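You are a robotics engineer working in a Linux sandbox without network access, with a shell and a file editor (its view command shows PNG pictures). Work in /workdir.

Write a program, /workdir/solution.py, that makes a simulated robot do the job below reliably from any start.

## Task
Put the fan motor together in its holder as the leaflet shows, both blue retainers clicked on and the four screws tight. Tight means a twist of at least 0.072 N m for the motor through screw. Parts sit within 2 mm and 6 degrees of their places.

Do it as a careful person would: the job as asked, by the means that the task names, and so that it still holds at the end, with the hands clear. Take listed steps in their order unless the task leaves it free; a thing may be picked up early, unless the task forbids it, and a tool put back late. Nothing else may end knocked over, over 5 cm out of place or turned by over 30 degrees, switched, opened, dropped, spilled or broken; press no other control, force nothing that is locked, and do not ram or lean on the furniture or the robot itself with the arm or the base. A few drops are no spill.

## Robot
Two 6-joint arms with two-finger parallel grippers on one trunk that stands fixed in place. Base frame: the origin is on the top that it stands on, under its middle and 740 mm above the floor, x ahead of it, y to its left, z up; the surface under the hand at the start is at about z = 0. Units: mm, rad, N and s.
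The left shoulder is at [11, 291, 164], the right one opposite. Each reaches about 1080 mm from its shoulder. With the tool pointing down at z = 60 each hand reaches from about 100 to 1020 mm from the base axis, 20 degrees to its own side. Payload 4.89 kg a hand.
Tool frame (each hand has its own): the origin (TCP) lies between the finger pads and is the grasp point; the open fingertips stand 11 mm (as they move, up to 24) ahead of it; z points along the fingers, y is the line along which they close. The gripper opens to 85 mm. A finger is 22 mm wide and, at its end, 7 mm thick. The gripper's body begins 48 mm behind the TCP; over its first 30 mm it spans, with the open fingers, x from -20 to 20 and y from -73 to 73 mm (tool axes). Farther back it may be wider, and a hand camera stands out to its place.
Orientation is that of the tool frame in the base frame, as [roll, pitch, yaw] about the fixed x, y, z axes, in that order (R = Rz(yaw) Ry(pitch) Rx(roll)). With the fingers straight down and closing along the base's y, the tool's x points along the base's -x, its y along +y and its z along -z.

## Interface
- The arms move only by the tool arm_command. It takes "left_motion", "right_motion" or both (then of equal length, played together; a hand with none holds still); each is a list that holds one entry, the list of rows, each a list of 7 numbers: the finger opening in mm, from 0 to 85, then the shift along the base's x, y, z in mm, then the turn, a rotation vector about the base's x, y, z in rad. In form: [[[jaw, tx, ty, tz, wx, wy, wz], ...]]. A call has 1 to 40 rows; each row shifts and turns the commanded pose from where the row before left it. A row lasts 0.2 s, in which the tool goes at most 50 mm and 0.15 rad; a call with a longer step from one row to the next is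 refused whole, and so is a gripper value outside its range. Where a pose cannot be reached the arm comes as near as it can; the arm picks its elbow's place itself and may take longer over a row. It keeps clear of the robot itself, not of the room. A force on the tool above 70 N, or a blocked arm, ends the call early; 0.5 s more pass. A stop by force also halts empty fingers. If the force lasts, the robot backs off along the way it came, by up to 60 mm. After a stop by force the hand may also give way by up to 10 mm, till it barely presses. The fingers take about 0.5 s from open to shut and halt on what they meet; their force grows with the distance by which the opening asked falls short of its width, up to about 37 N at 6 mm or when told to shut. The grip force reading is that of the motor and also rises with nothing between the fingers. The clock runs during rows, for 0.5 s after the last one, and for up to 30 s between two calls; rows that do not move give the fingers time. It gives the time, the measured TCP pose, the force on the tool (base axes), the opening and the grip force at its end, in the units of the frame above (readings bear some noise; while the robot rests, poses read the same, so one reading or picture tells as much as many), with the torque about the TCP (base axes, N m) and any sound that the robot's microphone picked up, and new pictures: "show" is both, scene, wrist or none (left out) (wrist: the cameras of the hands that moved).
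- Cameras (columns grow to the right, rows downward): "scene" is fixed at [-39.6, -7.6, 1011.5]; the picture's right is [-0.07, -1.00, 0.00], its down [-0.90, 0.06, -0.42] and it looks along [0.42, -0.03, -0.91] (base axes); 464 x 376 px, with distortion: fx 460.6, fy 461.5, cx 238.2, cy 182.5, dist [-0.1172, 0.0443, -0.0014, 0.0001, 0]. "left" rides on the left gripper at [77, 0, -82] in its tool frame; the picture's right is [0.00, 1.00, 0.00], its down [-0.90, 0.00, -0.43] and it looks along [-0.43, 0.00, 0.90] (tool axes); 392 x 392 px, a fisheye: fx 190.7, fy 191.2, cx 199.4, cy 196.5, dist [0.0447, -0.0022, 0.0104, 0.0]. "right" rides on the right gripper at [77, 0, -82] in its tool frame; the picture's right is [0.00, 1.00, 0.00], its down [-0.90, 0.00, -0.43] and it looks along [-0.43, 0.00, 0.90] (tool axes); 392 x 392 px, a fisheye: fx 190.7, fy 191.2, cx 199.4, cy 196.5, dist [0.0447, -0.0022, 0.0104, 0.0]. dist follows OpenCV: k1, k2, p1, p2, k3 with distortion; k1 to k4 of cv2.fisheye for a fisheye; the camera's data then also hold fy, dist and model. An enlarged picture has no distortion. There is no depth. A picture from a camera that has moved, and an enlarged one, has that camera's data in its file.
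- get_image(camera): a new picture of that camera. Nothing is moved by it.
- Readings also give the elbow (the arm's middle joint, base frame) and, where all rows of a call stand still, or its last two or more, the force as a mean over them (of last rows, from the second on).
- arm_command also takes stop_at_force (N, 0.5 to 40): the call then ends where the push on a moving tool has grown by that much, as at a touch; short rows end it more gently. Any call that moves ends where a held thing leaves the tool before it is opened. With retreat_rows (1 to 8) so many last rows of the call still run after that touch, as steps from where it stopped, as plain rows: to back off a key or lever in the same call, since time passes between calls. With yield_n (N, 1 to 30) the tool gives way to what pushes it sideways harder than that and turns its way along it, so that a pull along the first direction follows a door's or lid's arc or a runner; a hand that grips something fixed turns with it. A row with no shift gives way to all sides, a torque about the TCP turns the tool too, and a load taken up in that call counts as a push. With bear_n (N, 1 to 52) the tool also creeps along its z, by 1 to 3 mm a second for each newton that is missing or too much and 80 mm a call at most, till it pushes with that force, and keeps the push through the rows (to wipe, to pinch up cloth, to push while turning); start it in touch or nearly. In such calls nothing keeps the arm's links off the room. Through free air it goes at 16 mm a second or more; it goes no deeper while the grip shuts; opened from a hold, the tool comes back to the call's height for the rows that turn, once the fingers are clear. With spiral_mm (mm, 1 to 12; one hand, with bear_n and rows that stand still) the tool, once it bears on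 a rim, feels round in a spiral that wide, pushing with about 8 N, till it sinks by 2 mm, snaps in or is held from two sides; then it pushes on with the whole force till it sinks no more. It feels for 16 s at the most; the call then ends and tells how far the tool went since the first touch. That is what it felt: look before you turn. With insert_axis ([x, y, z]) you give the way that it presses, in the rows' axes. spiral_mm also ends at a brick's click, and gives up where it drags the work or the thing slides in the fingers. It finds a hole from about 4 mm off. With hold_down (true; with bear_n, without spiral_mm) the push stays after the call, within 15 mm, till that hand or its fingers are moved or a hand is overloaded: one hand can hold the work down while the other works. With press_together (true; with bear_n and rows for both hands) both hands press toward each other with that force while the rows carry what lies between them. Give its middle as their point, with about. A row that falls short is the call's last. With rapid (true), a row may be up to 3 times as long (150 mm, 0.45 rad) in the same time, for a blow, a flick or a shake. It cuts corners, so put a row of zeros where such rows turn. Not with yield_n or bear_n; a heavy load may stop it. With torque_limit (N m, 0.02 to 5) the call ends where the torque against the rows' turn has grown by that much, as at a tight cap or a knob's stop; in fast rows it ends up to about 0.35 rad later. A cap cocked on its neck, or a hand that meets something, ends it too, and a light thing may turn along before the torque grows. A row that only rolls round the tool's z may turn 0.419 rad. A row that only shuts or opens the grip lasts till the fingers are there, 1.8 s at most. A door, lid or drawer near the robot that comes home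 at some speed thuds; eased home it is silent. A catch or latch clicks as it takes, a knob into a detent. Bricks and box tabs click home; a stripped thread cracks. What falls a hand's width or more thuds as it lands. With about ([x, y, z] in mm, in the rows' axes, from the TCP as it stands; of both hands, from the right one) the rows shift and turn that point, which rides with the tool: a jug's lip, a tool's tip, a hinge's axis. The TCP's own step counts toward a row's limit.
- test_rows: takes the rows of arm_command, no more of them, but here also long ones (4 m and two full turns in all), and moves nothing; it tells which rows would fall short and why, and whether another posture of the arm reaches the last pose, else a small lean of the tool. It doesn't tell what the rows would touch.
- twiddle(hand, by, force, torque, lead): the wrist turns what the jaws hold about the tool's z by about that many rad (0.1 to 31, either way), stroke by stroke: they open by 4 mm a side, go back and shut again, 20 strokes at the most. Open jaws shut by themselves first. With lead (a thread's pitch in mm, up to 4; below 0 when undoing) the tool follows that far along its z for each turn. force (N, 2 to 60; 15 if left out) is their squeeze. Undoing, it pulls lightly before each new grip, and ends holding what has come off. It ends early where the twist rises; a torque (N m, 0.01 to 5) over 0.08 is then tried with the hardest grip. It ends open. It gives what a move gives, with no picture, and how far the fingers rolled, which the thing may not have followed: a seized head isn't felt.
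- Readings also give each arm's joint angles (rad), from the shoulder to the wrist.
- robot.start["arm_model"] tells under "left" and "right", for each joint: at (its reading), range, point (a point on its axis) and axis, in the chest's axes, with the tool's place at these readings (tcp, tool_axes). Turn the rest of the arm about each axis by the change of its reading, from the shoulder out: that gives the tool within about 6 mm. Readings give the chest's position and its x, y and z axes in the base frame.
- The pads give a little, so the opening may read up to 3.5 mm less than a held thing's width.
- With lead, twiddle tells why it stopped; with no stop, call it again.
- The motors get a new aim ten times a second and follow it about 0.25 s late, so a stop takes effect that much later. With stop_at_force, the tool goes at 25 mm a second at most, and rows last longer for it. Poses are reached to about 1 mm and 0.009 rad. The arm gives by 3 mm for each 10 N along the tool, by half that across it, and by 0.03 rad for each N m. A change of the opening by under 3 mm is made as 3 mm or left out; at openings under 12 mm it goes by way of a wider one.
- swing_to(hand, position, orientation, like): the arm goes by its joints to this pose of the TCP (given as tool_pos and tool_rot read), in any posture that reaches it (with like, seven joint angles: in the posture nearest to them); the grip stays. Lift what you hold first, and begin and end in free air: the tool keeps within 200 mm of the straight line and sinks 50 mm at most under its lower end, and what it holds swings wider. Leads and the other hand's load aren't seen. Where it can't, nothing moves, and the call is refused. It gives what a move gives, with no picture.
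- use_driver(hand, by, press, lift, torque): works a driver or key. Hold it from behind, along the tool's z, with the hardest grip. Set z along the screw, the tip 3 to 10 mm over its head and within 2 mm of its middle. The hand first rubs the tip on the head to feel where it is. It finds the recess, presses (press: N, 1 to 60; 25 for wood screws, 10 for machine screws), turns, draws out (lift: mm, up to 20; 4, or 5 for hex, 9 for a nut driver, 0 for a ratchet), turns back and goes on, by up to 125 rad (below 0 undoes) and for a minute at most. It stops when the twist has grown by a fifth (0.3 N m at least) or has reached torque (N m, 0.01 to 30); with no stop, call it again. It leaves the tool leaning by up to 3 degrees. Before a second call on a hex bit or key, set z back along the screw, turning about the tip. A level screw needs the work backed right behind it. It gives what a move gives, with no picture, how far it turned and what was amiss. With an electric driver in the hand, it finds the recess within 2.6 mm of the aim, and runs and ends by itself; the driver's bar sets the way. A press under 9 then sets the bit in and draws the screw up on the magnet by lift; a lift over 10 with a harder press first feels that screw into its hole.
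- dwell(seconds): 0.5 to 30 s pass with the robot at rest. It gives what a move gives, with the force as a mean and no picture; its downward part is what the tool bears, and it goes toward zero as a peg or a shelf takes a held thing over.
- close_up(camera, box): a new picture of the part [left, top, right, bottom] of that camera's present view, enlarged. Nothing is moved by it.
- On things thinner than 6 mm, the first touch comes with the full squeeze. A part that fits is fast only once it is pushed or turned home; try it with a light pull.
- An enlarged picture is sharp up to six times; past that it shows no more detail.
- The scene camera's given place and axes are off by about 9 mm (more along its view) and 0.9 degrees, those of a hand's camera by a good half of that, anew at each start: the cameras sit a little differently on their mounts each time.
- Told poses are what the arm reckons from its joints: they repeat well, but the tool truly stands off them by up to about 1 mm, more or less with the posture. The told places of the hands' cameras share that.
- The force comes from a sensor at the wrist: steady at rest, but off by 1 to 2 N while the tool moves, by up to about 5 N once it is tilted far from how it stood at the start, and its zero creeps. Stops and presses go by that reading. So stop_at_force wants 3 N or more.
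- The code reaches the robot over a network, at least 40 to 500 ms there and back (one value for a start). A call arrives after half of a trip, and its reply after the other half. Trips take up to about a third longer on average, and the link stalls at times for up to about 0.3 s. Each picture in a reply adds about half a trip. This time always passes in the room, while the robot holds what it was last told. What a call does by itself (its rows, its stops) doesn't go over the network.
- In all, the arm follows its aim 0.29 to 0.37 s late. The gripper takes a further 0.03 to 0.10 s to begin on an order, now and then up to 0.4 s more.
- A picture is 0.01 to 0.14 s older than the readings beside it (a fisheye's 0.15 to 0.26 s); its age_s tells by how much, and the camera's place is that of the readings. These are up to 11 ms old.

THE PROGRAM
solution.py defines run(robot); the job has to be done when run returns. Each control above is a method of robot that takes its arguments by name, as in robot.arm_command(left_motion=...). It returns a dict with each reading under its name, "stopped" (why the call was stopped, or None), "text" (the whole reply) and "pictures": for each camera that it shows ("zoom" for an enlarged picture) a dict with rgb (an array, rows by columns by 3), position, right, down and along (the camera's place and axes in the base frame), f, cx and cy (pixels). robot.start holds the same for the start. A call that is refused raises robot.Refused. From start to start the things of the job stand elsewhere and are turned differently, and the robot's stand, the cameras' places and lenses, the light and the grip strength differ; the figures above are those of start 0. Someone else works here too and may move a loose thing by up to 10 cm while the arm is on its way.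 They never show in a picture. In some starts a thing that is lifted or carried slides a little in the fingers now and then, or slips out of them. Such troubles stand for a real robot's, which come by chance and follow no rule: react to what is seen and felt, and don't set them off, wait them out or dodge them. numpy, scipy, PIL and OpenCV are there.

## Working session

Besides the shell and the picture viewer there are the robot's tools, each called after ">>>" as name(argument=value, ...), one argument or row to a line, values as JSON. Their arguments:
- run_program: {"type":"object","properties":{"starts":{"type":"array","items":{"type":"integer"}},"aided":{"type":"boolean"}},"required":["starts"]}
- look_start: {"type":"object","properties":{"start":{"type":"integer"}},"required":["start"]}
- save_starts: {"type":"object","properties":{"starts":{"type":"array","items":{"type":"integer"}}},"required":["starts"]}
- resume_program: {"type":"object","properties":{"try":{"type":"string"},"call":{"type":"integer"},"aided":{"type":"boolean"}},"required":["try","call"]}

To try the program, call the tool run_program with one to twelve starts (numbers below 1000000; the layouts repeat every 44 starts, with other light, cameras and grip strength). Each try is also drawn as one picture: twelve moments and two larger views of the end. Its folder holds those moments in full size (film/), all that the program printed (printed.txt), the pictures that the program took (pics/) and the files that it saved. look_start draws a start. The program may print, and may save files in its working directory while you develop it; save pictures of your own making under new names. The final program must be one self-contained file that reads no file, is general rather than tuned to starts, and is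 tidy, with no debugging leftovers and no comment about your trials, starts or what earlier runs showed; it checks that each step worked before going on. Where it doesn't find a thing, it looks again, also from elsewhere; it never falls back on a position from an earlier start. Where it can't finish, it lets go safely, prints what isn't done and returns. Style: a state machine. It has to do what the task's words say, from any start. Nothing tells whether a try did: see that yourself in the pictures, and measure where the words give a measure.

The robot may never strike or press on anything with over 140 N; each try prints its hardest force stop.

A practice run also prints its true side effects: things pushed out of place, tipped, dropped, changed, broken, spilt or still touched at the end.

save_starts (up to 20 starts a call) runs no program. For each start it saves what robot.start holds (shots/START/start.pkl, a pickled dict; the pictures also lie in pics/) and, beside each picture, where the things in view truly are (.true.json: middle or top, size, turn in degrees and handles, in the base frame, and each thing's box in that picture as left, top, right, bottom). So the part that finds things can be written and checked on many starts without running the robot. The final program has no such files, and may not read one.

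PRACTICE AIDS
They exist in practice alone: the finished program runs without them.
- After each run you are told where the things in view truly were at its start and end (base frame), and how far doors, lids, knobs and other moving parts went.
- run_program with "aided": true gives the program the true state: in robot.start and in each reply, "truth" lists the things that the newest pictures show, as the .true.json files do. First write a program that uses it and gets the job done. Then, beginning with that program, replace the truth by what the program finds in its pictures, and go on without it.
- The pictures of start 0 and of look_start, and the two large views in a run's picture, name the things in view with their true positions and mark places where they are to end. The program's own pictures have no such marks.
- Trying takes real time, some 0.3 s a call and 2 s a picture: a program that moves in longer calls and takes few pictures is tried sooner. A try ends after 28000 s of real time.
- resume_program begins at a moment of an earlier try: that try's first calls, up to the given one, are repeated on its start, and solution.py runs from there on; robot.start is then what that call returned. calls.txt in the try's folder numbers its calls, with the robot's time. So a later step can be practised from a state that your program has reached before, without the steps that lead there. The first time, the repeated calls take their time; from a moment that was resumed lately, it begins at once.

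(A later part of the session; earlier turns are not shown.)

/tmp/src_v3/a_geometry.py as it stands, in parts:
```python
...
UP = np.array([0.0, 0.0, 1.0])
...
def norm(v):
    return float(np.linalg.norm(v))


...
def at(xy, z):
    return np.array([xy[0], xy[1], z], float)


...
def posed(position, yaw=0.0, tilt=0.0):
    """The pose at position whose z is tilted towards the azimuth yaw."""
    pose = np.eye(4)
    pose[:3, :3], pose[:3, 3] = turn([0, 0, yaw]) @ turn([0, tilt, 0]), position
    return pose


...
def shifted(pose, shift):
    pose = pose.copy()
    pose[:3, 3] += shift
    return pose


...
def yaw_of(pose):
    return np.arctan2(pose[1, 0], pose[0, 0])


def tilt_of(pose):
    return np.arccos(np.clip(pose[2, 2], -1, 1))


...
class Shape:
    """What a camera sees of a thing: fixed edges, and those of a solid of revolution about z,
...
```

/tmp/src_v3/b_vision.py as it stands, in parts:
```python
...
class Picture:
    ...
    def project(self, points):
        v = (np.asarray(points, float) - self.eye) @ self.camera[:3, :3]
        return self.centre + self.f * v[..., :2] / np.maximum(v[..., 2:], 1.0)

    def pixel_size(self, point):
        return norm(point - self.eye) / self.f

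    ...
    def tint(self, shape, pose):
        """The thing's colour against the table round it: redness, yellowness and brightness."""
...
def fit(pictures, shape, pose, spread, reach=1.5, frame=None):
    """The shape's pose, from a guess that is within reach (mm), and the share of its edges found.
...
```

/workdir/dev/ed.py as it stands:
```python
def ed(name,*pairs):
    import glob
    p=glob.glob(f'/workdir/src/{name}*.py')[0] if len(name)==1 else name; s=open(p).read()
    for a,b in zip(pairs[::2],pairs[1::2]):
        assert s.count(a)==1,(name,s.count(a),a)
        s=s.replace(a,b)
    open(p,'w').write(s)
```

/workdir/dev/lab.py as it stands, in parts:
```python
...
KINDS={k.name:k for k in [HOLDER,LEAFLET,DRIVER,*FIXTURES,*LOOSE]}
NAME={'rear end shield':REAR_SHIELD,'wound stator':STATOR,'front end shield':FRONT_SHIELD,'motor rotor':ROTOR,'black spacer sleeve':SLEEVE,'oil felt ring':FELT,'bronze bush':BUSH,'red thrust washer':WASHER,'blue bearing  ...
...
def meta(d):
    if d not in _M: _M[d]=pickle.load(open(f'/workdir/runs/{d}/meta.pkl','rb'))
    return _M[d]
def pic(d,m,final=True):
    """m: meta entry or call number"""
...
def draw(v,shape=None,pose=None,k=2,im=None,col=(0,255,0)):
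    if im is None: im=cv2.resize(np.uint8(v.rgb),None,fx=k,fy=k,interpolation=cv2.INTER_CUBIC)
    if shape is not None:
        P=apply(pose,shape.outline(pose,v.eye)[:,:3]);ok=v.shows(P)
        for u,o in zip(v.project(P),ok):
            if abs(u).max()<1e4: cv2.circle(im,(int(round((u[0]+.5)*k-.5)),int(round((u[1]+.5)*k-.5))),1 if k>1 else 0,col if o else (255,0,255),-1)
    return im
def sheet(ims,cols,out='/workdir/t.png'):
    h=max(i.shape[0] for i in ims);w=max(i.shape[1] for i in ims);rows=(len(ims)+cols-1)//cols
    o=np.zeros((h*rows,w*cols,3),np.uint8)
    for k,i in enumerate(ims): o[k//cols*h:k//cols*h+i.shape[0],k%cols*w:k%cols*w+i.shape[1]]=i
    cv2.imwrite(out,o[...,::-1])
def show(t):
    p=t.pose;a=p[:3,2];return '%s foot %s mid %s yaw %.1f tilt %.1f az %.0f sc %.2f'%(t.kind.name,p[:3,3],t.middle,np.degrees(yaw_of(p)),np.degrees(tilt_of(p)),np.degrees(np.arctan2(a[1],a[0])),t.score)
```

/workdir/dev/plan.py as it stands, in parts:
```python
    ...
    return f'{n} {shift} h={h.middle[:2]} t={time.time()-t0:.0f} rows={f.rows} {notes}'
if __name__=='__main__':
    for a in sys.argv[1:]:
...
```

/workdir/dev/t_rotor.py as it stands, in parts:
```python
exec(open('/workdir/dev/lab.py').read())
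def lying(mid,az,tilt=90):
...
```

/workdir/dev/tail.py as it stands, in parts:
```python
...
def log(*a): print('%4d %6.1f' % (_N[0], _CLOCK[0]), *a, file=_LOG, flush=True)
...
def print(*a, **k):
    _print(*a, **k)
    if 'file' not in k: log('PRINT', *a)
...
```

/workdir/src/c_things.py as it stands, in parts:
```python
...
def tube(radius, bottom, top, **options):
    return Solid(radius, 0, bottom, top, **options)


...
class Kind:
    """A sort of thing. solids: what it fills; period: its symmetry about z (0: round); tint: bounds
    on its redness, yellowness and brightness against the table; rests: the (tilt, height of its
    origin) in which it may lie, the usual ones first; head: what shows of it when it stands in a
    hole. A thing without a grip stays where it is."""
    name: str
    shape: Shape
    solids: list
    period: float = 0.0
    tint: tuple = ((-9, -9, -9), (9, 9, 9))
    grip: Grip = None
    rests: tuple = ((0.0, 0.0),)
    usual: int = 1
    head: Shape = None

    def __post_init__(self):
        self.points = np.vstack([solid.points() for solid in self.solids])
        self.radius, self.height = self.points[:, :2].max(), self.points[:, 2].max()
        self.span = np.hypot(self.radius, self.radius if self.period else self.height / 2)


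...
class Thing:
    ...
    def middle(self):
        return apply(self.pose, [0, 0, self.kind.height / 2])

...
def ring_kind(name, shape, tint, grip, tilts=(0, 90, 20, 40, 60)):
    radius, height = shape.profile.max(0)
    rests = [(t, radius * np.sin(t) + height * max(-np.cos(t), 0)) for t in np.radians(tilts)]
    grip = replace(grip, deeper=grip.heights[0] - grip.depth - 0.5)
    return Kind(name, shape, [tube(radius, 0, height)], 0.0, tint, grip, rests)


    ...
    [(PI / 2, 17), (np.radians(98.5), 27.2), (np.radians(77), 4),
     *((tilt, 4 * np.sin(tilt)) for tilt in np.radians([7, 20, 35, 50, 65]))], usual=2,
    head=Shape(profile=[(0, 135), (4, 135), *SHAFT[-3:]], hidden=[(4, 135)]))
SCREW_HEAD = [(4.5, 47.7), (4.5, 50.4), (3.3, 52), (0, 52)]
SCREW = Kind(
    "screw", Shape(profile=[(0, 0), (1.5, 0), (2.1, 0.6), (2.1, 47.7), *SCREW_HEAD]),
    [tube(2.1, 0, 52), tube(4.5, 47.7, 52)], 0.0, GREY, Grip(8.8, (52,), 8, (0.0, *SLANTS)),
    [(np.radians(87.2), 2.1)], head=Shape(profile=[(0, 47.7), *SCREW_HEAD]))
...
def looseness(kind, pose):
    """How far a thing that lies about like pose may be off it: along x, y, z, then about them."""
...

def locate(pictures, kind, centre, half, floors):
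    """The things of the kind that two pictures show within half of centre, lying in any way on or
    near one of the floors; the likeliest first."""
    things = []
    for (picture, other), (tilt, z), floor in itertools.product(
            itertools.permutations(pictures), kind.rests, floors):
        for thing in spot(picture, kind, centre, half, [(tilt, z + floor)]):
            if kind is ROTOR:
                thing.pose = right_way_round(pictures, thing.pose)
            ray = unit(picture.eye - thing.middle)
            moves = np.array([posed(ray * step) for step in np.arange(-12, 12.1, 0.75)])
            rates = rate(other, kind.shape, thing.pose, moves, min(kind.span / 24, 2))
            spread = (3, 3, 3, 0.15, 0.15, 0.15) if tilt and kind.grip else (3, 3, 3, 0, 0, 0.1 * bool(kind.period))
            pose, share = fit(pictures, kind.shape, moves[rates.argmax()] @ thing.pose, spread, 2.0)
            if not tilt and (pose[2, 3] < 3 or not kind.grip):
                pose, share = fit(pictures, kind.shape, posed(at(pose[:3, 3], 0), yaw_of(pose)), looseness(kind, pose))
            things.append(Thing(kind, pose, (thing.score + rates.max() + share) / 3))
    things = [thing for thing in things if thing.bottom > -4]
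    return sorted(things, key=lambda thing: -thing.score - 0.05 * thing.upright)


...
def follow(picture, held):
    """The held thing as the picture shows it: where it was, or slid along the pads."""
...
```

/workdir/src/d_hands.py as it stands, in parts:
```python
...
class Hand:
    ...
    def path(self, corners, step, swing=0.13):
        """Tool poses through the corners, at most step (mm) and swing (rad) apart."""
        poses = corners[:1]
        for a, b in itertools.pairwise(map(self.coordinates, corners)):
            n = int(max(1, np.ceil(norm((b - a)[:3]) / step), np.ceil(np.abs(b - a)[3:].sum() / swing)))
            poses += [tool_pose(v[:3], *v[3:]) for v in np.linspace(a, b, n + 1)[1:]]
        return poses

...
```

```bash
cd /workdir && grep -H "  locate" runs/030_*/log.txt | sed 's/runs\///; s/\/log.txt:/ /' | cut -c1-200 | awk '{k=$1 $5; c[k]++; if (c[k]<=7) print}' | head -90
```

```text
030_start20   63  110.3   locate driver stand ['0.75 t0 a0 [ 421. -334.   35.]', '0.75 t0 a0 [ 421. -334.   35.]']
030_start20   71  144.5   locate rotor ['0.36 t77 a-97 [523. 128.  31.]', '0.34 t90 a89 [531. 142.  14.]', '0.34 t78 a95 [523. 163.  31.]']
030_start20   77  152.7   locate rotor ['0.67 t89 a-78 [476. 288.  17.]', '0.64 t90 a-77 [477. 288.  17.]', '0.62 t89 a-78 [477. 288.  16.]']
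030_start20   85  169.7   locate retainer ['0.64 t0 a0 [ 225. -351.    6.]', '0.63 t0 a0 [ 224. -351.    9.]', '0.48 t177 a-33 [ 224. -351.   11.]']
030_start20  113  238.7   locate rear end shield ['0.64 t0 a0 [159.  -8.  17.]', '0.62 t0 a0 [159.  -8.  17.]']
030_start20  206  414.8   locate retainer ['0.63 t0 a0 [ 330. -172.    6.]', '0.61 t0 a0 [ 330. -172.    6.]', '0.50 t7 a-131 [ 331. -171.    5.]']
030_start20  310  604.6   locate rotor ['0.66 t90 a-78 [476. 288.  17.]', '0.62 t90 a-78 [476. 288.  17.]', '0.51 t96 a-75 [476. 290.  14.]']
030_start20  348  680.0   locate sleeve ['0.72 t0 a0 [447. 131.   5.]', '0.71 t0 a0 [447. 131.   5.]', '0.53 t6 a113 [447. 131.   5.]']
030_start20  718 1566.8   locate felt ring []
030_start21   63   98.8   locate driver stand ['0.75 t0 a0 [ 420. -284.   35.]', '0.74 t0 a0 [ 420. -284.   35.]']
030_start21   71  114.9   locate stator ['0.80 t0 a0 [235. 364.  21.]', '0.80 t0 a0 [235. 364.  21.]']
030_start21   79  148.1   locate retainer ['0.68 t0 a0 [269. -92.   6.]', '0.65 t0 a0 [269. -92.   6.]', '0.51 t162 a-40 [268. -92.   9.]']
030_start21   85  156.0   locate retainer ['0.70 t0 a0 [324. -77.   6.]', '0.69 t0 a0 [324. -77.   6.]', '0.52 t159 a-28 [323. -77.   9.]']
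030_start21  162  313.8   locate bush []
030_start21  366  655.0   locate rotor ['0.12 t91 a167 [414. 197.  18.]', '0.10 t63 a-9 [407. 179.  47.]']
030_start21  403  708.2   locate rotor ['0.69 t90 a167 [317. 211.  17.]', '0.65 t89 a167 [319. 211.  17.]', '0.58 t98 a168 [320. 211.  16.]']
030_start21  411  729.5   locate rotor ['0.70 t90 a167 [318. 211.  17.]', '0.69 t90 a167 [318. 211.  17.]', '0.55 t96 a167 [320. 210.  14.]']
030_start22   63  103.9   locate driver stand ['0.74 t0 a0 [ 420. -284.   35.]', '0.74 t0 a0 [ 420. -284.   35.]']
030_start22   71  136.9   locate rotor ['0.49 t90 a-128 [486. 205.  16.]', '0.44 t98 a-127 [487. 206.  13.]']
030_start22   99  209.3   locate rear end shield ['0.63 t0 a0 [373. 232.  17.]', '0.63 t0 a0 [373. 232.  17.]']
030_start22  290  528.9   locate rotor ['0.59 t90 a-129 [486. 205.  18.]', '0.55 t89 a-128 [486. 204.  19.]', '0.51 t96 a-129 [487. 207.  15.]']
030_start23   63  122.0   locate driver stand ['0.77 t0 a0 [ 421. -335.   35.]', '0.76 t0 a0 [ 421. -335.   35.]']
030_start23   93  228.7   locate rear end shield ['0.67 t0 a0 [331. 164.  17.]', '0.65 t0 a0 [331. 164.  17.]']
030_start23  164  367.8   locate felt ring []
030_start23  336  704.0   locate rotor ['0.69 t90 a129 [469. 123.  17.]', '0.60 t96 a129 [470. 121.  15.]', '0.60 t95 a129 [470. 121.  14.]']
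030_start24   63  108.2   locate driver stand ['0.79 t0 a0 [ 420. -385.   35.]', '0.76 t0 a0 [ 420. -385.   35.]']
030_start24   71  143.0   locate rotor ['0.55 t90 a0 [192.  82.  18.]', '0.55 t78 a2 [192.  83.  21.]', '0.49 t93 a1 [191.  83.  13.]']
030_start24   99  217.8   locate rear end shield ['0.69 t0 a0 [406. 365.  17.]', '0.68 t0 a0 [406. 365.  17.]']
030_start24  292  581.2   locate rotor ['0.66 t89 a1 [193.  83.  19.]', '0.64 t89 a1 [192.  83.  19.]', '0.51 t96 a-2 [191.  82.  17.]']
030_start24  639 1362.9   locate screw ['0.45 t89 a90 [298. -18.  11.]', '0.37 t86 a91 [291. -16.  52.]', '0.36 t86 a91 [281. -12.  91.]']
030_start24  674 1405.8   locate screw ['0.46 t92 a-179 [ 308. -114.    3.]', '0.44 t88 a-176 [ 308. -113.    2.]']
030_start24  711 1455.6   locate screw ['0.36 t89 a-87 [53.  1. 10.]', '0.34 t84 a91 [51.  6.  5.]']
030_start24  719 1470.4   locate screw ['0.51 t88 a-178 [ 309. -114.   -0.]']
030_start24  754 1514.6   locate screw []
030_start24  762 1528.6   locate screw ['0.35 t84 a102 [531. 225.  12.]', '0.29 t92 a88 [527. 221.   9.]']
030_start24  770 1542.4   locate screw []
030_start25   63  124.2   locate driver stand ['0.73 t0 a0 [ 420. -435.   35.]', '0.70 t0 a0 [ 420. -435.   35.]']
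030_start25  369  742.4   locate rotor ['0.76 t89 a33 [483. 158.  16.]', '0.74 t89 a33 [483. 158.  16.]', '0.14 t19 a142 [477. 165.  78.]']
030_start25  389  790.1   locate rotor ['0.77 t90 a45 [240.  79.  16.]', '0.75 t90 a45 [239.  79.  16.]', '0.60 t91 a44 [240.  80.  17.]']
030_start25  477  971.8   locate sleeve []
030_start25  512 1022.3   locate sleeve ['0.62 t91 a-91 [ 365. -199.    5.]', '0.62 t89 a89 [ 365. -199.    5.]', '0.34 t0 a0 [ 364. -199.    5.]']
030_start25  533 1079.5   locate sleeve ['0.61 t90 a90 [ 395. -198.    6.]', '0.61 t90 a-90 [ 395. -198.    7.]', '0.34 t0 a0 [ 394. -198.   10.]']
030_start25  554 1138.2   locate sleeve ['0.61 t90 a89 [ 431. -198.    6.]', '0.58 t89 a-91 [ 431. -198.    6.]', '0.35 t0 a0 [ 430. -198.    9.]']
030_start25  575 1198.1   locate sleeve ['0.58 t90 a99 [ 467. -196.    7.]', '0.54 t90 a-82 [ 467. -196.    7.]', '0.38 t59 a-172 [ 467. -196.    5.]']
030_start26   63  101.3   locate driver stand ['0.73 t0 a0 [ 420. -385.   35.]', '0.70 t0 a0 [ 420. -385.   35.]']
030_start26  282  519.6   locate rotor ['0.61 t90 a-67 [329. 308.  17.]', '0.60 t90 a-67 [329. 308.  17.]', '0.55 t97 a-67 [328. 310.  15.]']
030_start27   63  108.3   locate driver stand ['0.76 t0 a0 [ 420. -385.   35.]', '0.74 t0 a0 [ 420. -385.   35.]']
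030_start27   71  124.2   locate stator ['0.74 t0 a0 [410. 356.  21.]', '0.73 t0 a0 [410. 356.  21.]']
030_start27   77  150.6   locate rotor ['0.37 t100 a-85 [535.  89.  15.]', '0.35 t104 a83 [531. 113.  23.]', '0.34 t103 a-83 [534.  64.  18.]']
030_start27   83  158.8   locate rotor ['0.34 t67 a102 [527.  98.  31.]', '0.33 t76 a97 [527. 101.  32.]', '0.29 t113 a78 [526. 146.  34.]']
030_start27   89  168.0   locate rotor ['0.53 t89 a71 [477.  26.  16.]', '0.53 t89 a71 [476.  26.  17.]', '0.48 t92 a70 [476.  25.  16.]']
030_start27   95  178.3   locate retainer ['0.64 t0 a0 [161.  62.   6.]', '0.63 t0 a0 [161.  62.   6.]', '0.59 t8 a142 [161.  62.   4.]']
030_start27  123  250.2   locate rear end shield ['0.68 t0 a0 [326.  90.  17.]', '0.65 t0 a0 [326.  90.  17.]']
030_start27  315  585.5   locate rotor ['0.23 t93 a86 [477.  32.  18.]', '0.21 t99 a86 [477.  30.  21.]', '0.19 t86 a87 [476.  22.  22.]']
030_start27  350  635.9   locate rotor ['0.56 t90 a86 [482. 102.  16.]', '0.54 t89 a86 [482. 102.  17.]', '0.48 t93 a85 [482. 102.  16.]']
030_start27  356  647.3   locate rotor ['0.63 t90 a86 [482. 103.  17.]', '0.59 t90 a86 [482. 103.  17.]', '0.55 t97 a86 [482. 102.  17.]']
030_start27  791 1604.1   locate retainer ['0.72 t0 a0 [160.  61.   6.]', '0.71 t0 a0 [160.  61.   6.]', '0.43 t178 a-7 [160.  61.  11.]']
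030_start28   63  110.4   locate driver stand ['0.81 t0 a0 [ 421. -385.   35.]', '0.78 t0 a0 [ 421. -385.   35.]']
030_start28   69  139.5   locate retainer ['0.68 t0 a0 [ 344. -200.    6.]', '0.67 t0 a0 [ 344. -199.    6.]', '0.63 t5 a148 [ 344. -199.    4.]']
030_start28   97  210.0   locate rear end shield ['0.65 t0 a0 [131. -21.  17.]', '0.60 t0 a0 [131. -21.  17.]']
030_start28  189  384.4   locate felt ring ['0.70 t0 a0 [321. -23.  46.]', '0.68 t0 a0 [321. -23.  46.]', '0.67 t13 a87 [321. -24.  47.]']
030_start28  196  405.7   locate felt ring ['0.35 t0 a0 [319. -26.  50.]', '0.27 t22 a-47 [323. -23.  45.]', '0.25 t43 a93 [310. -32.  57.]']
030_start28  231  466.6   locate felt ring ['0.17 t63 a-90 [ 272. -307.    9.]']
030_start28  237  474.9   locate felt ring []
030_start28  243  482.4   locate felt ring []
030_start28  285  548.5   locate felt ring []
030_start28  327  627.6   locate felt ring []
030_start29   63   96.3   locate driver stand ['0.78 t0 a0 [ 370. -386.   35.]', '0.76 t0 a0 [ 370. -386.   35.]']
030_start29   69  122.9   locate retainer ['0.65 t0 a0 [ 418. -220.    6.]', '0.65 t0 a0 [ 418. -220.    6.]', '0.50 t160 a-33 [ 417. -220.    8.]']
030_start29   75  136.0   locate sleeve ['0.71 t0 a0 [ 196. -367.    5.]', '0.70 t0 a0 [ 196. -367.    5.]', '0.68 t15 a139 [ 196. -369.    4.]']
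030_start29  290  488.4   locate rotor ['0.67 t90 a-39 [368. 314.  19.]', '0.66 t90 a-39 [368. 314.  18.]', '0.50 t95 a-42 [370. 315.  23.]']
030_start29  437  746.1   locate sleeve []
030_start29  472  781.7   locate sleeve ['0.75 t0 a0 [ 196. -446.    5.]', '0.71 t0 a0 [ 196. -446.    5.]', '0.61 t2 a-174 [ 196. -446.    5.]']
030_start30   63   97.5   locate driver stand ['0.73 t0 a0 [ 421. -286.   35.]', '0.72 t0 a0 [ 421. -286.   35.]']
030_start30   71  130.6   locate rotor ['0.60 t90 a-116 [448.  27.  15.]', '0.16 t19 a131 [447.  42.  83.]']
030_start30  181  333.4   locate retainer ['0.68 t0 a0 [215.  52.   6.]', '0.65 t0 a0 [215.  52.   6.]', '0.44 t176 a148 [214.  53.  10.]']
030_start30  289  495.0   locate rotor ['0.62 t90 a-116 [448.  27.  17.]', '0.51 t96 a-116 [448.  29.  14.]', '0.49 t96 a-119 [449.  26.  21.]']
030_start31   63  109.8   locate driver stand ['0.80 t0 a0 [ 420. -385.   35.]', '0.76 t0 a0 [ 420. -385.   35.]']
030_start31   69  139.2   locate retainer ['0.64 t0 a0 [491.  -2.   6.]', '0.62 t0 a0 [491.  -2.   6.]', '0.61 t5 a170 [491.  -2.   5.]']
030_start31  283  537.4   locate rotor ['0.56 t90 a-112 [465. 192.  17.]', '0.52 t92 a-113 [465. 191.  18.]', '0.47 t95 a-112 [466. 193.  15.]']
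030_start31  307  584.3   locate rotor ['0.45 t99 a89 [283. -57.  14.]', '0.44 t98 a-89 [283.   7.  14.]', '0.43 t20 a-152 [314. -28.  97.]']
030_start31  344  650.5   locate rotor ['0.60 t90 a-114 [458. 176.  17.]', '0.56 t90 a-113 [458. 176.  16.]', '0.51 t97 a-114 [459. 178.  15.]']
030_start31  359  676.5   locate rotor ['0.63 t90 a-114 [453. 167.  17.]', '0.55 t91 a-112 [454. 167.  16.]', '0.49 t96 a-114 [454. 169.  15.]']
030_start31  391  742.0   locate rotor ['0.44 t90 a-133 [212.  48.  16.]', '0.16 t35 a49 [201.  65.  76.]']
030_start31  408  776.2   locate rotor ['0.62 t90 a47 [220.  56.  17.]', '0.58 t90 a47 [219.  56.  16.]', '0.46 t95 a49 [219.  53.  21.]']
```

```bash
cd /workdir && cat > /tmp/e1.py <<'EOF'
exec(open('/workdir/dev/ed.py').read())
ed('c',
'''    origin) in which it may lie, the usual ones first; head: what shows of it when it stands in a
    hole. A thing without a grip stays where it is."""''',
'''    origin) in which it may lie, so many usual ones first and so many steady ones, which need nothing
    to lean on; head: what shows of it when it stands in a hole. A thing without a grip stays where
    it is."""''',
'''    usual: int = 1
''','''    usual: int = 1
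    steady: int = 1
''',
'''    return Kind(name, shape, [tube(radius, 0, height)], 0.0, tint, grip, rests)''',
'''    return Kind(name, shape, [tube(radius, 0, height)], 0.0, tint, grip, rests, steady=tilts.index(20))''',
'''usual=2,
''','''usual=2, steady=3,
''',
'''def locate(pictures''','''def on_table(thing):
    """The steady pose on the bare table that the thing's pose is close to; None if there is none."""
    kind, axis = thing.kind, thing.pose[:3, 2]
    yaw = yaw_of(thing.pose) if kind.period else np.arctan2(axis[1], axis[0])
    for tilt, z in kind.rests[:kind.steady]:
        flat = Thing(kind, posed(z * UP, yaw, tilt))
        miss = thing.middle - flat.middle
        if abs(tilt_of(thing.pose) - tilt) < 0.11 and (miss[2] < 3.5 or not kind.grip):
            return shifted(flat.pose, at(miss, 0))
    return None


def locate(pictures''',
'''            if not tilt and (pose[2, 3] < 3 or not kind.grip):
                pose, share = fit(pictures, kind.shape, posed(at(pose[:3, 3], 0), yaw_of(pose)), looseness(kind, pose))
''','''            if (flat := on_table(Thing(kind, pose))) is not None:
                pose, share = fit(pictures, kind.shape, flat, looseness(kind, flat))
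''')
EOF
cp -r src /tmp/src_030 && python /tmp/e1.py
cat > dev/t_locate.py <<'EOF'
# t_locate.py KIND RUNPREFIX...   re-runs locate on logged pairs
exec(open('/workdir/dev/lab.py').read())
import re
def cases(kindname, prefixes):
    for pre in prefixes:
        for d in sorted(glob.glob(f'/workdir/runs/{pre}_start*')):
            d=os.path.basename(d)
            try: M=meta(d)
            except Exception: continue
            for l in open(f'/workdir/runs/{d}/log.txt'):
                m=re.match(r'\s*(\d+)\s+\S+\s+locate (.*?) \[(.*)',l)
                if m and m[2]==kindname:
                    ms=[q for q in M if q['n']<=int(m[1])][-2:]
                    if ms[0]['who']==ms[1]['who']: yield d,ms,m[3][:40]
if __name__=='__main__':
    kind=KINDS[sys.argv[1]]
    for d,ms,old in cases(sys.argv[1],sys.argv[2:]):
        P=[pic(d,m) for m in ms]
        half=10 if ms[0]['who']=='examine' else ms[0]['radius']-kind.span-5
        floors=[0] if half<50 else np.arange(0,120,20)
        r=locate(P,kind,ms[0]['point'],half,floors)
        tr=[t for t in ms[1]['truth'] if NAME.get(t['name']) is kind]
        tr=min(tr,key=lambda t:norm(np.subtract(t['centre'],ms[0]['point']))) if tr else None
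        print(d,ms[1]['n'],ms[0]['who'][:2],old,'=>',['%.2f t%.1f a%.0f %s'%(t.score,np.degrees(tilt_of(t.pose)),np.degrees(np.arctan2(t.pose[1,2],t.pose[0,2])),t.middle.round(1)) for t in r[:2]],tr and (tr['centre'],tr.get('tilt')),flush=True)
EOF
export OMP_NUM_THREADS=1; (python dev/t_locate.py screw 027 028 029 030 > /tmp/o1 &  python dev/t_locate.py rotor 030 > /tmp/o2; wait); cut -c1-200 /tmp/o1 /tmp/o2
```

```text
028_start9 608 se '0.40 t90 a89 [298. -16.  12.]', '0.39 t => ['0.41 t87.2 a-91 [299.  -29.    3.4]', '0.41 t87.3 a90 [299.2 -16.4   3.4]'] ([345.0, -1.0, 83.0], 0)
028_start9 644 se '0.39 t91 a93 [52.  6.  9.]'] => ['0.39 t90.7 a93 [52.2  6.   8.6]', '0.37 t87.1 a-84 [48.2  4.   3.3]'] ([345.0, -1.0, 83.0], 0)
028_start9 652 se '0.29 t87 a-53 [  90. -466.   -0.]', '0. => ['0.29 t85.2 a40 [ 108.3 -478.6   12.5]', '0.28 t87.2 a-54 [  89.7 -465.5    3.4]'] ([278.0, -280.0, 266.0], 1)
028_start9 658 se '0.32 t91 a88 [ 541. -262.   10.]', '0.2 => ['0.32 t91.0 a88 [ 540.9 -261.6    9.6]', '0.28 t86.5 a98 [ 545.4 -260.8    7.7]'] ([410.0, -220.0, 30.0], 0)
028_start9 700 se ] => [] ([410.0, -220.0, 30.0], 0)
028_start9 708 se '0.23 t87 a132 [106. 478.  10.]'] => ['0.23 t87.1 a132 [105.6 478.    9.7]', '0.22 t87.2 a53 [ 82.6 471.    3.4]'] ([345.0, -1.0, 83.0], 0)
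028_start9 716 se '0.22 t85 a-79 [ 153. -277.   17.]', '0. => ['0.22 t85.4 a-79 [ 153.4 -276.6   16.6]', '0.14 t87.1 a92 [ 163.6 -273.7    3.3]'] ([410.0, -220.0, 30.0], 0)
028_start9 758 se '0.20 t81 a-92 [ 413. -279.   13.]'] => ['0.20 t80.7 a-92 [ 413. -279.   13.]'] ([410.0, -220.0, 30.0], 0)
028_start9 764 se ] => [] ([345.0, -1.0, 83.0], 0)
028_start9 772 se ] => [] ([345.0, -1.0, 83.0], 0)
028_start9 820 se '0.39 t85 a92 [53.  5. 10.]'] => ['0.40 t87.1 a93 [49.9  3.8  3.3]', '0.39 t85.2 a92 [53.2  5.4  9.9]'] ([345.0, -1.0, 83.0], 0)
028_start9 828 se ] => [] ([411.0, -220.0, 30.0], 4)
028_start9 836 se '0.29 t89 a-89 [542. 211.   7.]', '0.28  => ['0.29 t88.6 a-89 [541.9 211.2   7.2]', '0.28 t85.6 a-97 [543.1 210.   12.1]'] ([345.0, -1.0, 83.0], 0)
028_start9 876 se '0.44 t88 a134 [ 463. -239.    0.]', '0. => ['0.41 t87.3 a134 [ 463.  -238.6    3.4]', '0.38 t87.3 a130 [ 463.1 -238.7    3.4]'] ([462.0, -239.0, 3.0], 87)
028_start9 882 se '0.31 t91 a89 [ 544. -261.   11.]', '0.2 => ['0.31 t90.9 a89 [ 544.3 -261.4   11. ]', '0.28 t89.5 a98 [ 541.9 -260.4   12.3]'] ([462.0, -239.0, 3.0], 87)
028_start9 890 se '0.25 t86 a-31 [107. 482.  12.]', '0.24  => ['0.25 t86.3 a-31 [106.7 482.4  12.1]', '0.24 t87.1 a57 [ 84.2 470.3   3.3]'] ([345.0, -1.0, 83.0], 0)
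028_start9 930 se ] => [] ([462.0, -239.0, 3.0], 87)
028_start9 938 se ] => [] ([345.0, -1.0, 83.0], 0)
028_start9 946 se ] => [] ([345.0, -1.0, 83.0], 0)
028_start9 1008 se '0.38 t83 a91 [53.  6.  8.]'] => ['0.38 t87.1 a-85 [48.   4.2  3.3]', '0.38 t83.3 a91 [52.6  5.8  8.5]'] ([295.0, -49.0, 83.0], 0)
028_start9 1016 se ] => [] ([411.0, -220.0, 30.0], 4)
028_start9 1022 se '0.23 t79 a81 [ 430. -277.   11.]'] => ['0.23 t78.9 a81 [ 430.  -276.9   11.3]'] ([462.0, -239.0, 3.0], 87)
028_start9 1100 se '0.52 t86 a111 [ 491. -220.    2.]', '0. => ['0.51 t87.4 a110 [ 490.2 -220.7    3.4]', '0.30 t86.5 a111 [ 485.6 -222.6    8.6]'] ([490.0, -221.0, 3.0], 87)
028_start9 1106 ex '0.59 t87 a110 [ 490. -221.    2.]', '0. => ['0.57 t87.1 a110 [ 490.  -221.     3.2]', '0.55 t87.0 a110 [ 489.9 -221.     3.2]'] ([490.0, -221.0, 3.0], 87)
030_start24 639 se '0.45 t89 a90 [298. -18.  11.]', '0.37 t => ['0.45 t89.2 a90 [297.8 -18.1  10.9]', '0.45 t87.2 a91 [299.1 -16.2   3.4]'] None
030_start24 674 se '0.46 t92 a-179 [ 308. -114.    3.]', '0 => ['0.46 t87.3 a-177 [ 308.3 -113.2    3.3]', '0.45 t87.5 a-178 [ 308.4 -114.2    3.5]'] None
030_start24 711 se '0.36 t89 a-87 [53.  1. 10.]', '0.34 t84 => ['0.36 t89.3 a-87 [52.7  1.3  9.5]', '0.32 t87.1 a91 [51.1  6.4  3.4]'] None
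030_start24 719 se '0.51 t88 a-178 [ 309. -114.   -0.]'] => ['0.50 t87.4 a-178 [ 308.4 -114.2    3.5]', '0.48 t87.4 a-178 [ 308.4 -114.2    3.4]'] None
030_start24 754 se ] => [] None
030_start24 762 se '0.35 t84 a102 [531. 225.  12.]', '0.29  => ['0.35 t84.4 a102 [530.6 224.9  12.2]', '0.29 t91.5 a88 [527.5 221.1   8.9]'] None
030_start24 770 se ] => ['0.34 t87.1 a3 [ 313.4 -113.     3.3]', '0.28 t87.1 a5 [ 313.3 -112.6    3.4]'] None
030_start24 812 se '0.27 t85 a49 [  89. -488.   14.]', '0.2 => ['0.27 t85.5 a49 [  89.5 -487.9   13.6]', '0.22 t85.1 a63 [  87.4 -486.3   10.7]'] None
030_start24 820 se '0.21 t83 a-100 [345.  56.  15.]', '0.19 => ['0.21 t83.1 a-100 [344.6  56.   14.5]', '0.19 t84.1 a-96 [345.6  56.   13. ]'] None
030_start24 826 se '0.18 t85 a-31 [ 83. 484.  15.]', '0.15  => ['0.18 t85.1 a-31 [ 82.7 484.1  14.7]', '0.15 t87.6 a-61 [ 85.4 487.9  12.8]'] None
030_start24 866 se '0.21 t80 a-94 [ 413. -278.   14.]'] => ['0.21 t80.3 a-94 [ 412.9 -278.2   13.6]'] None
030_start24 872 se ] => ['0.16 t87.2 a100 [-15.4 -62.6   3.4]', '0.12 t87.2 a76 [-27.1 -45.    3.4]'] None
030_start24 880 se ] => [] None
030_start24 904 se ] => [] None
030_start24 912 se ] => ['0.20 t87.1 a-16 [325.5 596.3   3.4]', '0.18 t87.2 a-26 [324.6 598.2   3.4]'] None
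030_start24 918 se ] => ['0.16 t87.2 a180 [404.1 242.3   3.4]'] None
030_start24 973 se ] => ['0.37 t87.2 a-88 [47.8  3.5  3.4]', '0.33 t87.3 a81 [48.7  3.8  3.4]'] None
030_start24 981 se '0.52 t86 a-178 [ 308. -114.    0.]', '0 => ['0.49 t87.3 a-178 [ 308.1 -114.     3.4]', '0.46 t87.3 a-178 [ 308.1 -114.     3.4]'] None
030_start20 71 se '0.36 t77 a-97 [523. 128.  31.]', '0.34  => ['0.37 t77.1 a-97 [536.8 131.5  21.5]', '0.33 t78.0 a95 [523.8 162.8  31. ]'] None
030_start20 77 se '0.67 t89 a-78 [476. 288.  17.]', '0.64  => ['0.66 t89.6 a-78 [476.5 288.   17.1]', '0.60 t89.6 a-78 [476.6 288.   17.1]'] None
030_start20 310 ex '0.66 t90 a-78 [476. 288.  17.]', '0.62  => ['0.66 t89.7 a-78 [475.7 287.8  17. ]', '0.62 t89.7 a-78 [475.7 287.8  17. ]'] None
030_start21 366 ex '0.12 t91 a167 [414. 197.  18.]', '0.10  => ['0.12 t89.9 a167 [413.6 197.2  17. ]', '0.10 t62.9 a-9 [407.5 178.7  46.6]'] None
030_start21 403 se '0.69 t90 a167 [317. 211.  17.]', '0.65  => ['0.69 t89.9 a167 [317.5 211.5  17. ]', '0.64 t89.5 a167 [318.8 211.2  17.1]'] None
030_start21 411 ex '0.70 t90 a167 [318. 211.  17.]', '0.69  => ['0.71 t89.8 a167 [318.5 210.9  17. ]', '0.70 t89.8 a167 [318.5 210.9  17. ]'] None
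030_start22 71 se '0.49 t90 a-128 [486. 205.  16.]', '0.44 => ['0.50 t90.0 a-128 [485.9 205.2  17. ]', '0.45 t90.0 a-127 [487.4 204.5  17. ]'] None
030_start22 290 ex '0.59 t90 a-129 [486. 205.  18.]', '0.55 => ['0.58 t90.1 a-128 [485.6 205.1  17.1]', '0.55 t90.3 a-128 [485.6 205.1  16.9]'] None
030_start23 336 ex '0.69 t90 a129 [469. 123.  17.]', '0.60  => ['0.69 t90.1 a129 [468.5 122.7  17. ]', '0.66 t90.0 a129 [469.3 121.7  17. ]'] None
030_start24 71 se '0.55 t90 a0 [192.  82.  18.]', '0.55 t7 => ['0.61 t89.8 a0 [190.8  82.5  17.1]', '0.58 t89.8 a0 [190.8  82.5  17.1]'] None
030_start24 292 ex '0.66 t89 a1 [193.  83.  19.]', '0.64 t8 => ['0.66 t90.2 a-0 [192.4  82.1  17.1]', '0.60 t90.2 a-0 [192.4  82.1  17.1]'] None
030_start25 369 ex '0.76 t89 a33 [483. 158.  16.]', '0.74 t => ['0.75 t89.6 a33 [483.2 157.9  16.9]', '0.73 t89.6 a33 [483.2 157.9  16.8]'] None
030_start25 389 ex '0.77 t90 a45 [240.  79.  16.]', '0.75 t => ['0.76 t90.1 a45 [239.6  79.7  16.8]', '0.75 t90.1 a45 [239.6  79.7  16.8]'] None
030_start26 282 ex '0.61 t90 a-67 [329. 308.  17.]', '0.60  => ['0.61 t90.2 a-67 [329.1 307.6  17. ]', '0.60 t90.2 a-67 [329.1 307.6  17. ]'] None
030_start27 77 se '0.37 t100 a-85 [535.  89.  15.]', '0.35 => ['0.35 t98.5 a-86 [534.7  88.5  15.7]', '0.32 t89.9 a90 [536.8 106.8  17. ]'] None
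030_start27 83 se '0.34 t67 a102 [527.  98.  31.]', '0.33  => ['0.36 t77.0 a-96 [534.6  92.   21.6]', '0.35 t98.5 a-85 [537.8  93.5  15.7]'] None
030_start27 89 se '0.53 t89 a71 [477.  26.  16.]', '0.53 t => ['0.53 t89.6 a71 [476.3  25.6  17. ]', '0.53 t89.6 a71 [476.3  25.6  17. ]'] None
030_start27 315 ex '0.23 t93 a86 [477.  32.  18.]', '0.21 t => ['0.23 t89.8 a86 [476.9  32.9  17.1]', '0.21 t99.4 a86 [476.7  30.2  20.5]'] None
030_start27 350 se '0.56 t90 a86 [482. 102.  16.]', '0.54 t => ['0.56 t89.6 a86 [482.3 102.4  17. ]', '0.54 t89.6 a86 [482.3 102.4  17. ]'] None
030_start27 356 ex '0.63 t90 a86 [482. 103.  17.]', '0.59 t => ['0.64 t90.1 a86 [481.9 102.8  17.1]', '0.60 t90.1 a86 [481.9 102.8  17.1]'] None
030_start29 290 ex '0.67 t90 a-39 [368. 314.  19.]', '0.66  => ['0.65 t89.8 a-40 [368.1 313.4  17.2]', '0.64 t89.8 a-40 [368.1 313.4  17.2]'] None
030_start30 71 se '0.60 t90 a-116 [448.  27.  15.]', '0.16 => ['0.59 t89.9 a-116 [448.2  27.6  17. ]', '0.58 t89.9 a-116 [448.2  27.6  17. ]'] None
030_start30 289 ex '0.62 t90 a-116 [448.  27.  17.]', '0.51 => ['0.62 t90.0 a-116 [447.5  27.4  17.1]', '0.56 t90.0 a-116 [448.1  28.6  17.1]'] None
030_start31 283 ex '0.56 t90 a-112 [465. 192.  17.]', '0.52 => ['0.57 t90.1 a-112 [465.2 192.2  16.9]', '0.52 t90.2 a-112 [464.6 190.9  16.9]'] None
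030_start31 307 se '0.45 t99 a89 [283. -57.  14.]', '0.44 t => ['0.44 t98.6 a89 [283.  -57.2  15.6]', '0.43 t20.4 a-152 [313.9 -28.5  96.7]'] None
030_start31 344 ex '0.60 t90 a-114 [458. 176.  17.]', '0.56 => ['0.60 t90.2 a-114 [457.6 176.3  17. ]', '0.56 t90.1 a-112 [458.5 175.9  16.9]'] None
030_start31 359 ex '0.63 t90 a-114 [453. 167.  17.]', '0.55 => ['0.62 t90.0 a-113 [452.9 167.2  16.9]', '0.53 t90.4 a-114 [453.5 168.3  16.9]'] None
030_start31 391 ex '0.44 t90 a-133 [212.  48.  16.]', '0.16 => ['0.42 t89.8 a-133 [212.   48.4  16.9]', '0.41 t77.1 a48 [216.6  53.4  21.5]'] None
030_start31 408 ex '0.62 t90 a47 [220.  56.  17.]', '0.58 t => ['0.62 t89.7 a47 [219.5  56.1  17. ]', '0.57 t89.7 a47 [219.3  56.3  17. ]'] None
```

```bash
cd /workdir && grep -n "on_table" src/*.py | head && cat > /tmp/v.py <<'EOF'
exec(open('/workdir/dev/t_locate.py').read().split("if __name__")[0])
ims=[]
for d,n in (('030_start24',674),('030_start24',719),('028_start9',876),('028_start9',1106)):
    ms=[q for q in meta(d) if q['n']<=n][-2:]
    P=[pic(d,m) for m in ms]
    t=locate(P,SCREW,ms[0]['point'],15,[0])[0]
    for p in P:
        c=p.project(t.middle); k=int(round(4*0.35/ (0.35) )); 
        s=p.pixel_size(t.middle); r=int(34/s)
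        k=max(1,int(round(150/r)))
        for sh in (None,SCREW.shape):
            im=draw(p,sh,t.pose,k); x,y=int(c[0]*k),int(c[1]*k); R=r*k
            im=np.pad(im,((R,R),(R,R),(0,0)))[y:y+2*R,x:x+2*R]
            ims.append(cv2.resize(im,(300,300)))
    print(show(t),[round(p.pixel_size(t.middle),2) for p in P])
sheet(ims,4)
EOF
OMP_NUM_THREADS=1 python /tmp/v.py
```

```text
src/c_things.py:255:def on_table(thing):
src/c_things.py:281:            if (flat := on_table(Thing(kind, pose))) is not None:
src/e_bench.py:369:        on_table = lowest(carried(finger_balls(grip.width), grasp.tool)) < 1.5
src/e_bench.py:370:        hand.feel(goal - 2.5 * on_table * UP - hand.pose[:3, 3], 4, 0.8 if on_table else 1.5)
screw foot [ 334.22 -112.      2.09] mid [ 308.28 -113.18    3.33] yaw -177.3 tilt 87.3 az -177 sc 0.46 [0.35, 0.36]
screw foot [ 334.38 -113.22    2.28] mid [ 308.42 -114.22    3.45] yaw -177.8 tilt 87.4 az -178 sc 0.50 [0.36, 0.36]
screw foot [ 480.96 -257.36    2.18] mid [ 463.04 -238.56    3.4 ] yaw 133.6 tilt 87.3 az 134 sc 0.41 [0.34, 0.34]
screw foot [ 498.88 -245.4     1.9 ] mid [ 489.96 -221.01    3.22] yaw 110.1 tilt 87.1 az 110 sc 0.57 [0.2, 0.22]
```

View /workdir/t.png

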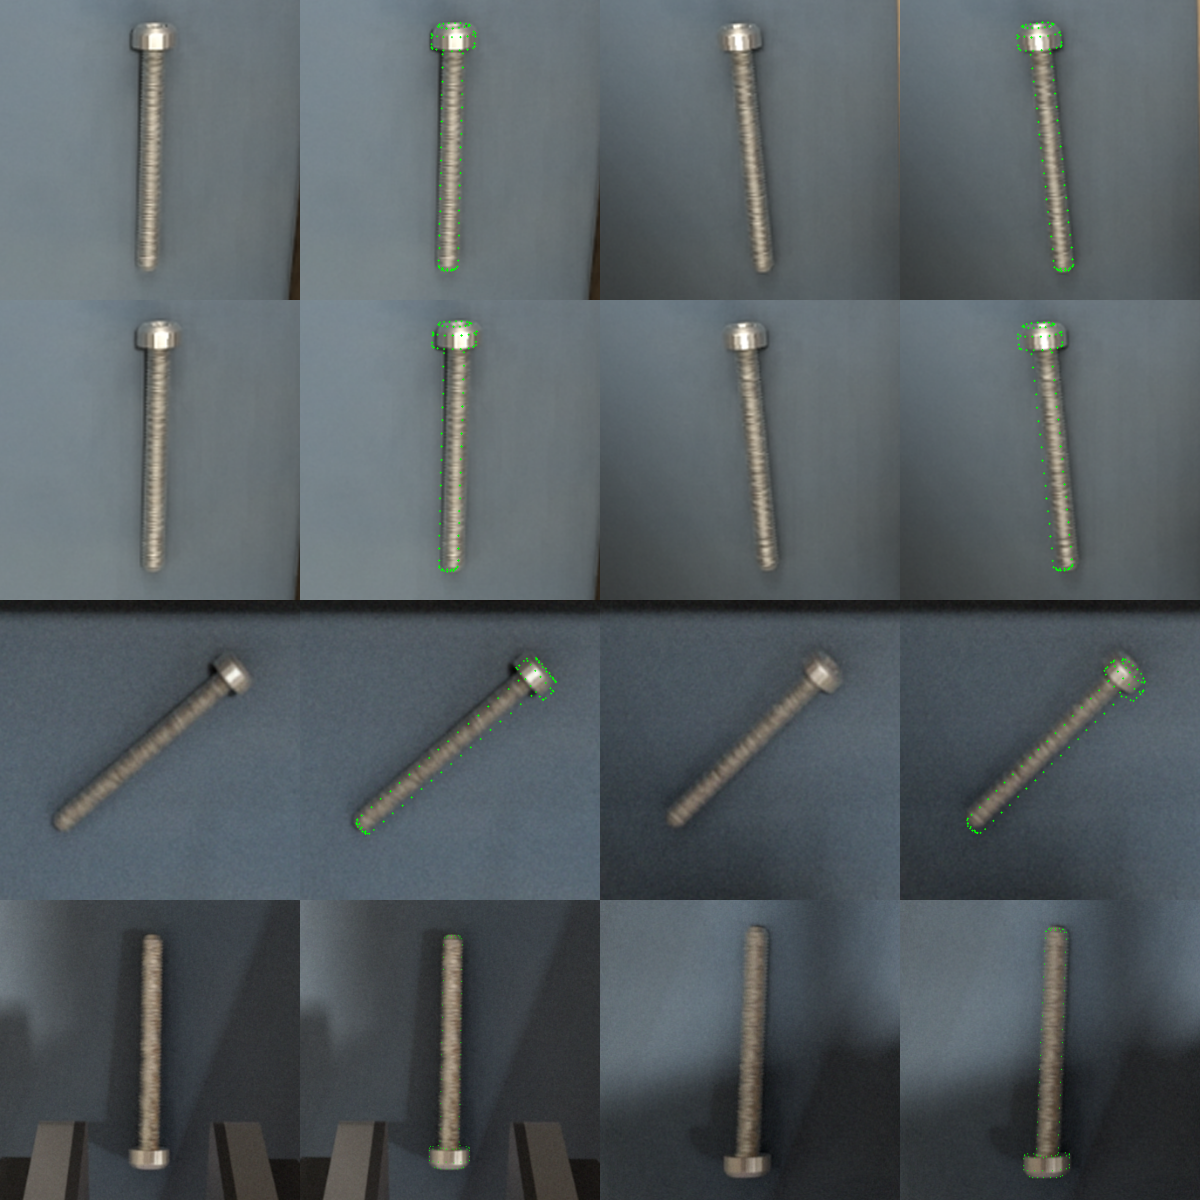

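```bash
cd /workdir && cat > /tmp/v.py <<'EOF'
exec(open('/workdir/dev/t_locate.py').read().split("if __name__")[0])
prof=[(0, 0), (1.5, 0), (2.1, 0.6), (2.1, 47.7), *SCREW_HEAD]
V={'now':[], 'a':[(1.5,0),(2.1,47.7)], 'b':[(1.5,0),(2.1,47.7),(3.3,52)],'c':[(1.5,0),(2.1,0.6),(2.1,47.7),(3.3,52)],'d':[(1.5,0),(2.1,47.7),(4.5,50.4)],'e':[(2.1,0.6),(2.1,47.7),(4.5,50.4)]}
C=[('030_start24',674),('030_start24',719),('030_start24',981),('028_start9',876),('028_start9',1100),('028_start9',1106),('030_start24',639),('028_start9',644),('030_start24',762),('028_start9',658)]
for name,h in V.items():
    SCREW.shape=Shape(profile=prof,hidden=h)
    out=[]
    for d,n in C:
        ms=[q for q in meta(d) if q['n']<=n][-2:]
        P=[pic(d,m) for m in ms]
        r=locate(P,SCREW,ms[0]['point'],15,[0])
        out.append('%.2f %s'%(r[0].score,r[0].middle[:2].round(1)) if r else '-')
        if name=='now' and r: print(d,n,[p.tint(SCREW.shape,r[0].pose) for p in P])
    print(name,' | '.join(out),flush=True)
EOF
OMP_NUM_THREADS=1 python /tmp/v.py
```

```text
030_start24 674 [array([0.09, 0.08, 0.05]), array([0.07, 0.06, 0.22])]
030_start24 719 [array([ 0.09,  0.08, -0.  ]), array([0.07, 0.06, 0.22])]
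030_start24 981 [array([ 0.09,  0.08, -0.  ]), array([0.07, 0.07, 0.22])]
028_start9 876 [array([ 0.13,  0.13, -0.05]), array([0.16, 0.13, 0.33])]
028_start9 1100 [array([0.13, 0.13, 0.03]), array([0.14, 0.13, 0.47])]
028_start9 1106 [array([0.13, 0.14, 0.35]), array([ 0.18,  0.16, -0.21])]
030_start24 639 [array([ 0.01,  0.01, -0.41]), array([ 0.03,  0.04, -0.75])]
028_start9 644 [array([ 0.02,  0.01, -0.79]), array([ 0.03,  0.01, -0.73])]
030_start24 762 [array([ 0.1 ,  0.1 , -0.09]), array([ 0.06,  0.03, -0.21])]
028_start9 658 [array([ 0.02,  0.03, -0.19]), array([0.02, 0.04, 0.1 ])]
now 0.46 [ 308.3 -113.2] | 0.50 [ 308.4 -114.2] | 0.49 [ 308.1 -114. ] | 0.41 [ 463.  -238.6] | 0.51 [ 490.2 -220.7] | 0.57 [ 490. -221.] | 0.28 [339.7 -38.6] | 0.39 [52.2  6. ] | 0.35 [530.6 224.9] | 0.32 [ 540.9 -261.6]
a 0.46 [ 308.4 -114.2] | 0.51 [ 308.4 -114.2] | 0.49 [ 308.1 -114. ] | 0.42 [ 462.1 -239.5] | 0.52 [ 490.1 -220.3] | 0.60 [ 489.9 -221. ] | 0.24 [339.3 -38.3] | 0.35 [49.   4.1] | 0.36 [530.2 222.8] | 0.36 [ 541.6 -261.6]
b 0.49 [ 308.2 -114.1] | 0.56 [ 308.2 -114.2] | 0.55 [ 307.9 -114. ] | 0.46 [ 461.6 -238.8] | 0.57 [ 490.2 -220.6] | 0.58 [ 489.8 -220.6] | 0.21 [339.3 -38.3] | 0.32 [49.8  6.6] | 0.32 [530.5 225.5] | 0.38 [ 544.2 -258.4]
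c 0.52 [ 308.3 -114.2] | 0.59 [ 308.3 -114.2] | 0.58 [ 307.9 -113.2] | 0.44 [ 464.9 -242.3] | 0.62 [ 490.2 -220.7] | 0.62 [ 489.7 -220.3] | 0.17 [337.4 -38.8] | 0.35 [48.3  8.7] | 0.43 [534.7 225.6] | 0.42 [ 544.8 -258.3]
d 0.50 [ 308.3 -112.7] | 0.58 [ 308.4 -114.2] | 0.55 [ 308.1 -114. ] | 0.49 [ 463.1 -238.6] | 0.61 [ 490.2 -220.6] | 0.66 [ 489.9 -221. ] | 0.33 [314.5 -15.9] | 0.34 [48.5  4.2] | 0.39 [529.7 221.2] | 0.29 [ 544.7 -261.1]
e 0.56 [ 308.4 -114.2] | 0.61 [ 308.4 -114.2] | 0.57 [ 308.1 -114. ] | 0.51 [ 462.1 -239.4] | 0.62 [ 490.2 -220.7] | 0.67 [ 490. -221.] | 0.31 [301.3 -17.8] | 0.34 [54.8  2.4] | 0.39 [529.7 221.2] | 0.31 [ 541.7 -261.6]
```

```bash
cd /workdir && cat dev/t_follow.py && cat > /tmp/v.py <<'EOF'
exec(open('/workdir/dev/lab.py').read())
prof=[(0, 0), (1.5, 0), (2.1, 0.6), (2.1, 47.7), *SCREW_HEAD]
V={'now':[], 'd':[(1.5,0),(2.1,47.7),(4.5,50.4)],'e':[(2.1,0.6),(2.1,47.7),(4.5,50.4)]}
S={k:Shape(profile=prof,hidden=h) for k,h in V.items()}
R={k:[] for k in V};E={k:[] for k in V}
for d in sorted(glob.glob('/workdir/runs/029_start*')+glob.glob('/workdir/runs/030_start*')):
    d=os.path.basename(d)
    for m in meta(d):
        if m['who']=='check_load' and m['load'] and m['load'][0]=='screw':
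            p=pic(d,m)
            tr=[t for t in m['truth'] if NAME.get(t['name']) is SCREW]
            for k in V:
                SCREW.shape=S[k]
                t=follow(p,Thing(SCREW,p.tool@m['load'][1]))
                R[k].append(t.score)
                if tr: E[k].append(min((t.middle-q['centre'] for q in tr),key=norm))
for k in V:
    r=np.array(R[k]);e=np.array(E[k]);print(k,len(r),np.sort(r)[:14],np.median(r),'err',np.median(e,0),np.percentile(np.abs(e-np.median(e,0)),90,0))
EOF
OMP_NUM_THREADS=1 python /tmp/v.py
```

```text
exec(open('/workdir/dev/lab.py').read())
from collections import defaultdict
res=defaultdict(list)
for d in sys.argv[1:]:
    for m in meta(d):
        if m['who']!='check_load': continue
        p=pic(d,m); k=KINDS[m['load'][0]]; 
        ref=follow(p,Thing(k,p.tool@m['load'][1])); d0=(inverse(p.tool)@ref.pose-m['load'][1])[:3,3]
        if np.abs(d0).max()>1.8 or ref.score<0.45: print(d,m['n'],k.name,d0,'%.2f'%ref.score)
        if ref.score<0.45: continue
        for s in ((5,0,0),(-4,0,0),(0,0,-3.5),(3,0,-1)):
            t=follow(p,Thing(k,shifted(ref.pose,p.tool[:3,:3]@np.array(s,float))))
            e=(inverse(p.tool)@t.pose-inverse(p.tool)@ref.pose)[:3,3]
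            res[k.name,s].append((abs(e[0]),abs(e[2]),t.score))
for name in dict.fromkeys(k for k,_ in res):
    print(name[:10].ljust(10),' | '.join('%s ok%3.0f%% ex%.1f ez%.1f badsc%.2f'%(s[::2],100*np.mean(ok:=(np.array(v)[:,0]<1)&(np.array(v)[:,1]<1.5)),np.median(np.array(v)[:,0]),np.median(np.array(v)[:,1]),np.median(np.array(v)[~ok,2]) if (~ok).any() else 0) for (k,s),v in res.items() if k==name))
now 171 [0.29 0.37 0.39 0.4  0.43 0.43 0.46 0.47 0.47 0.47 0.47 0.48 0.48 0.48] 0.5739614367485046 err [ 0.05 -0.02  0.09] [ 48.51  59.5  121.1 ]
d 171 [0.32 0.39 0.39 0.4  0.4  0.4  0.43 0.43 0.44 0.45 0.45 0.46 0.46 0.46] 0.5970588326454163 err [ 0.05 -0.01  0.09] [ 48.5  59.5 121.1]
e 171 [0.3  0.31 0.36 0.39 0.39 0.41 0.41 0.43 0.43 0.44 0.45 0.45 0.46 0.47] 0.5737692713737488 err [0.1  0.02 0.09] [ 48.72  59.57 121.1 ]
```

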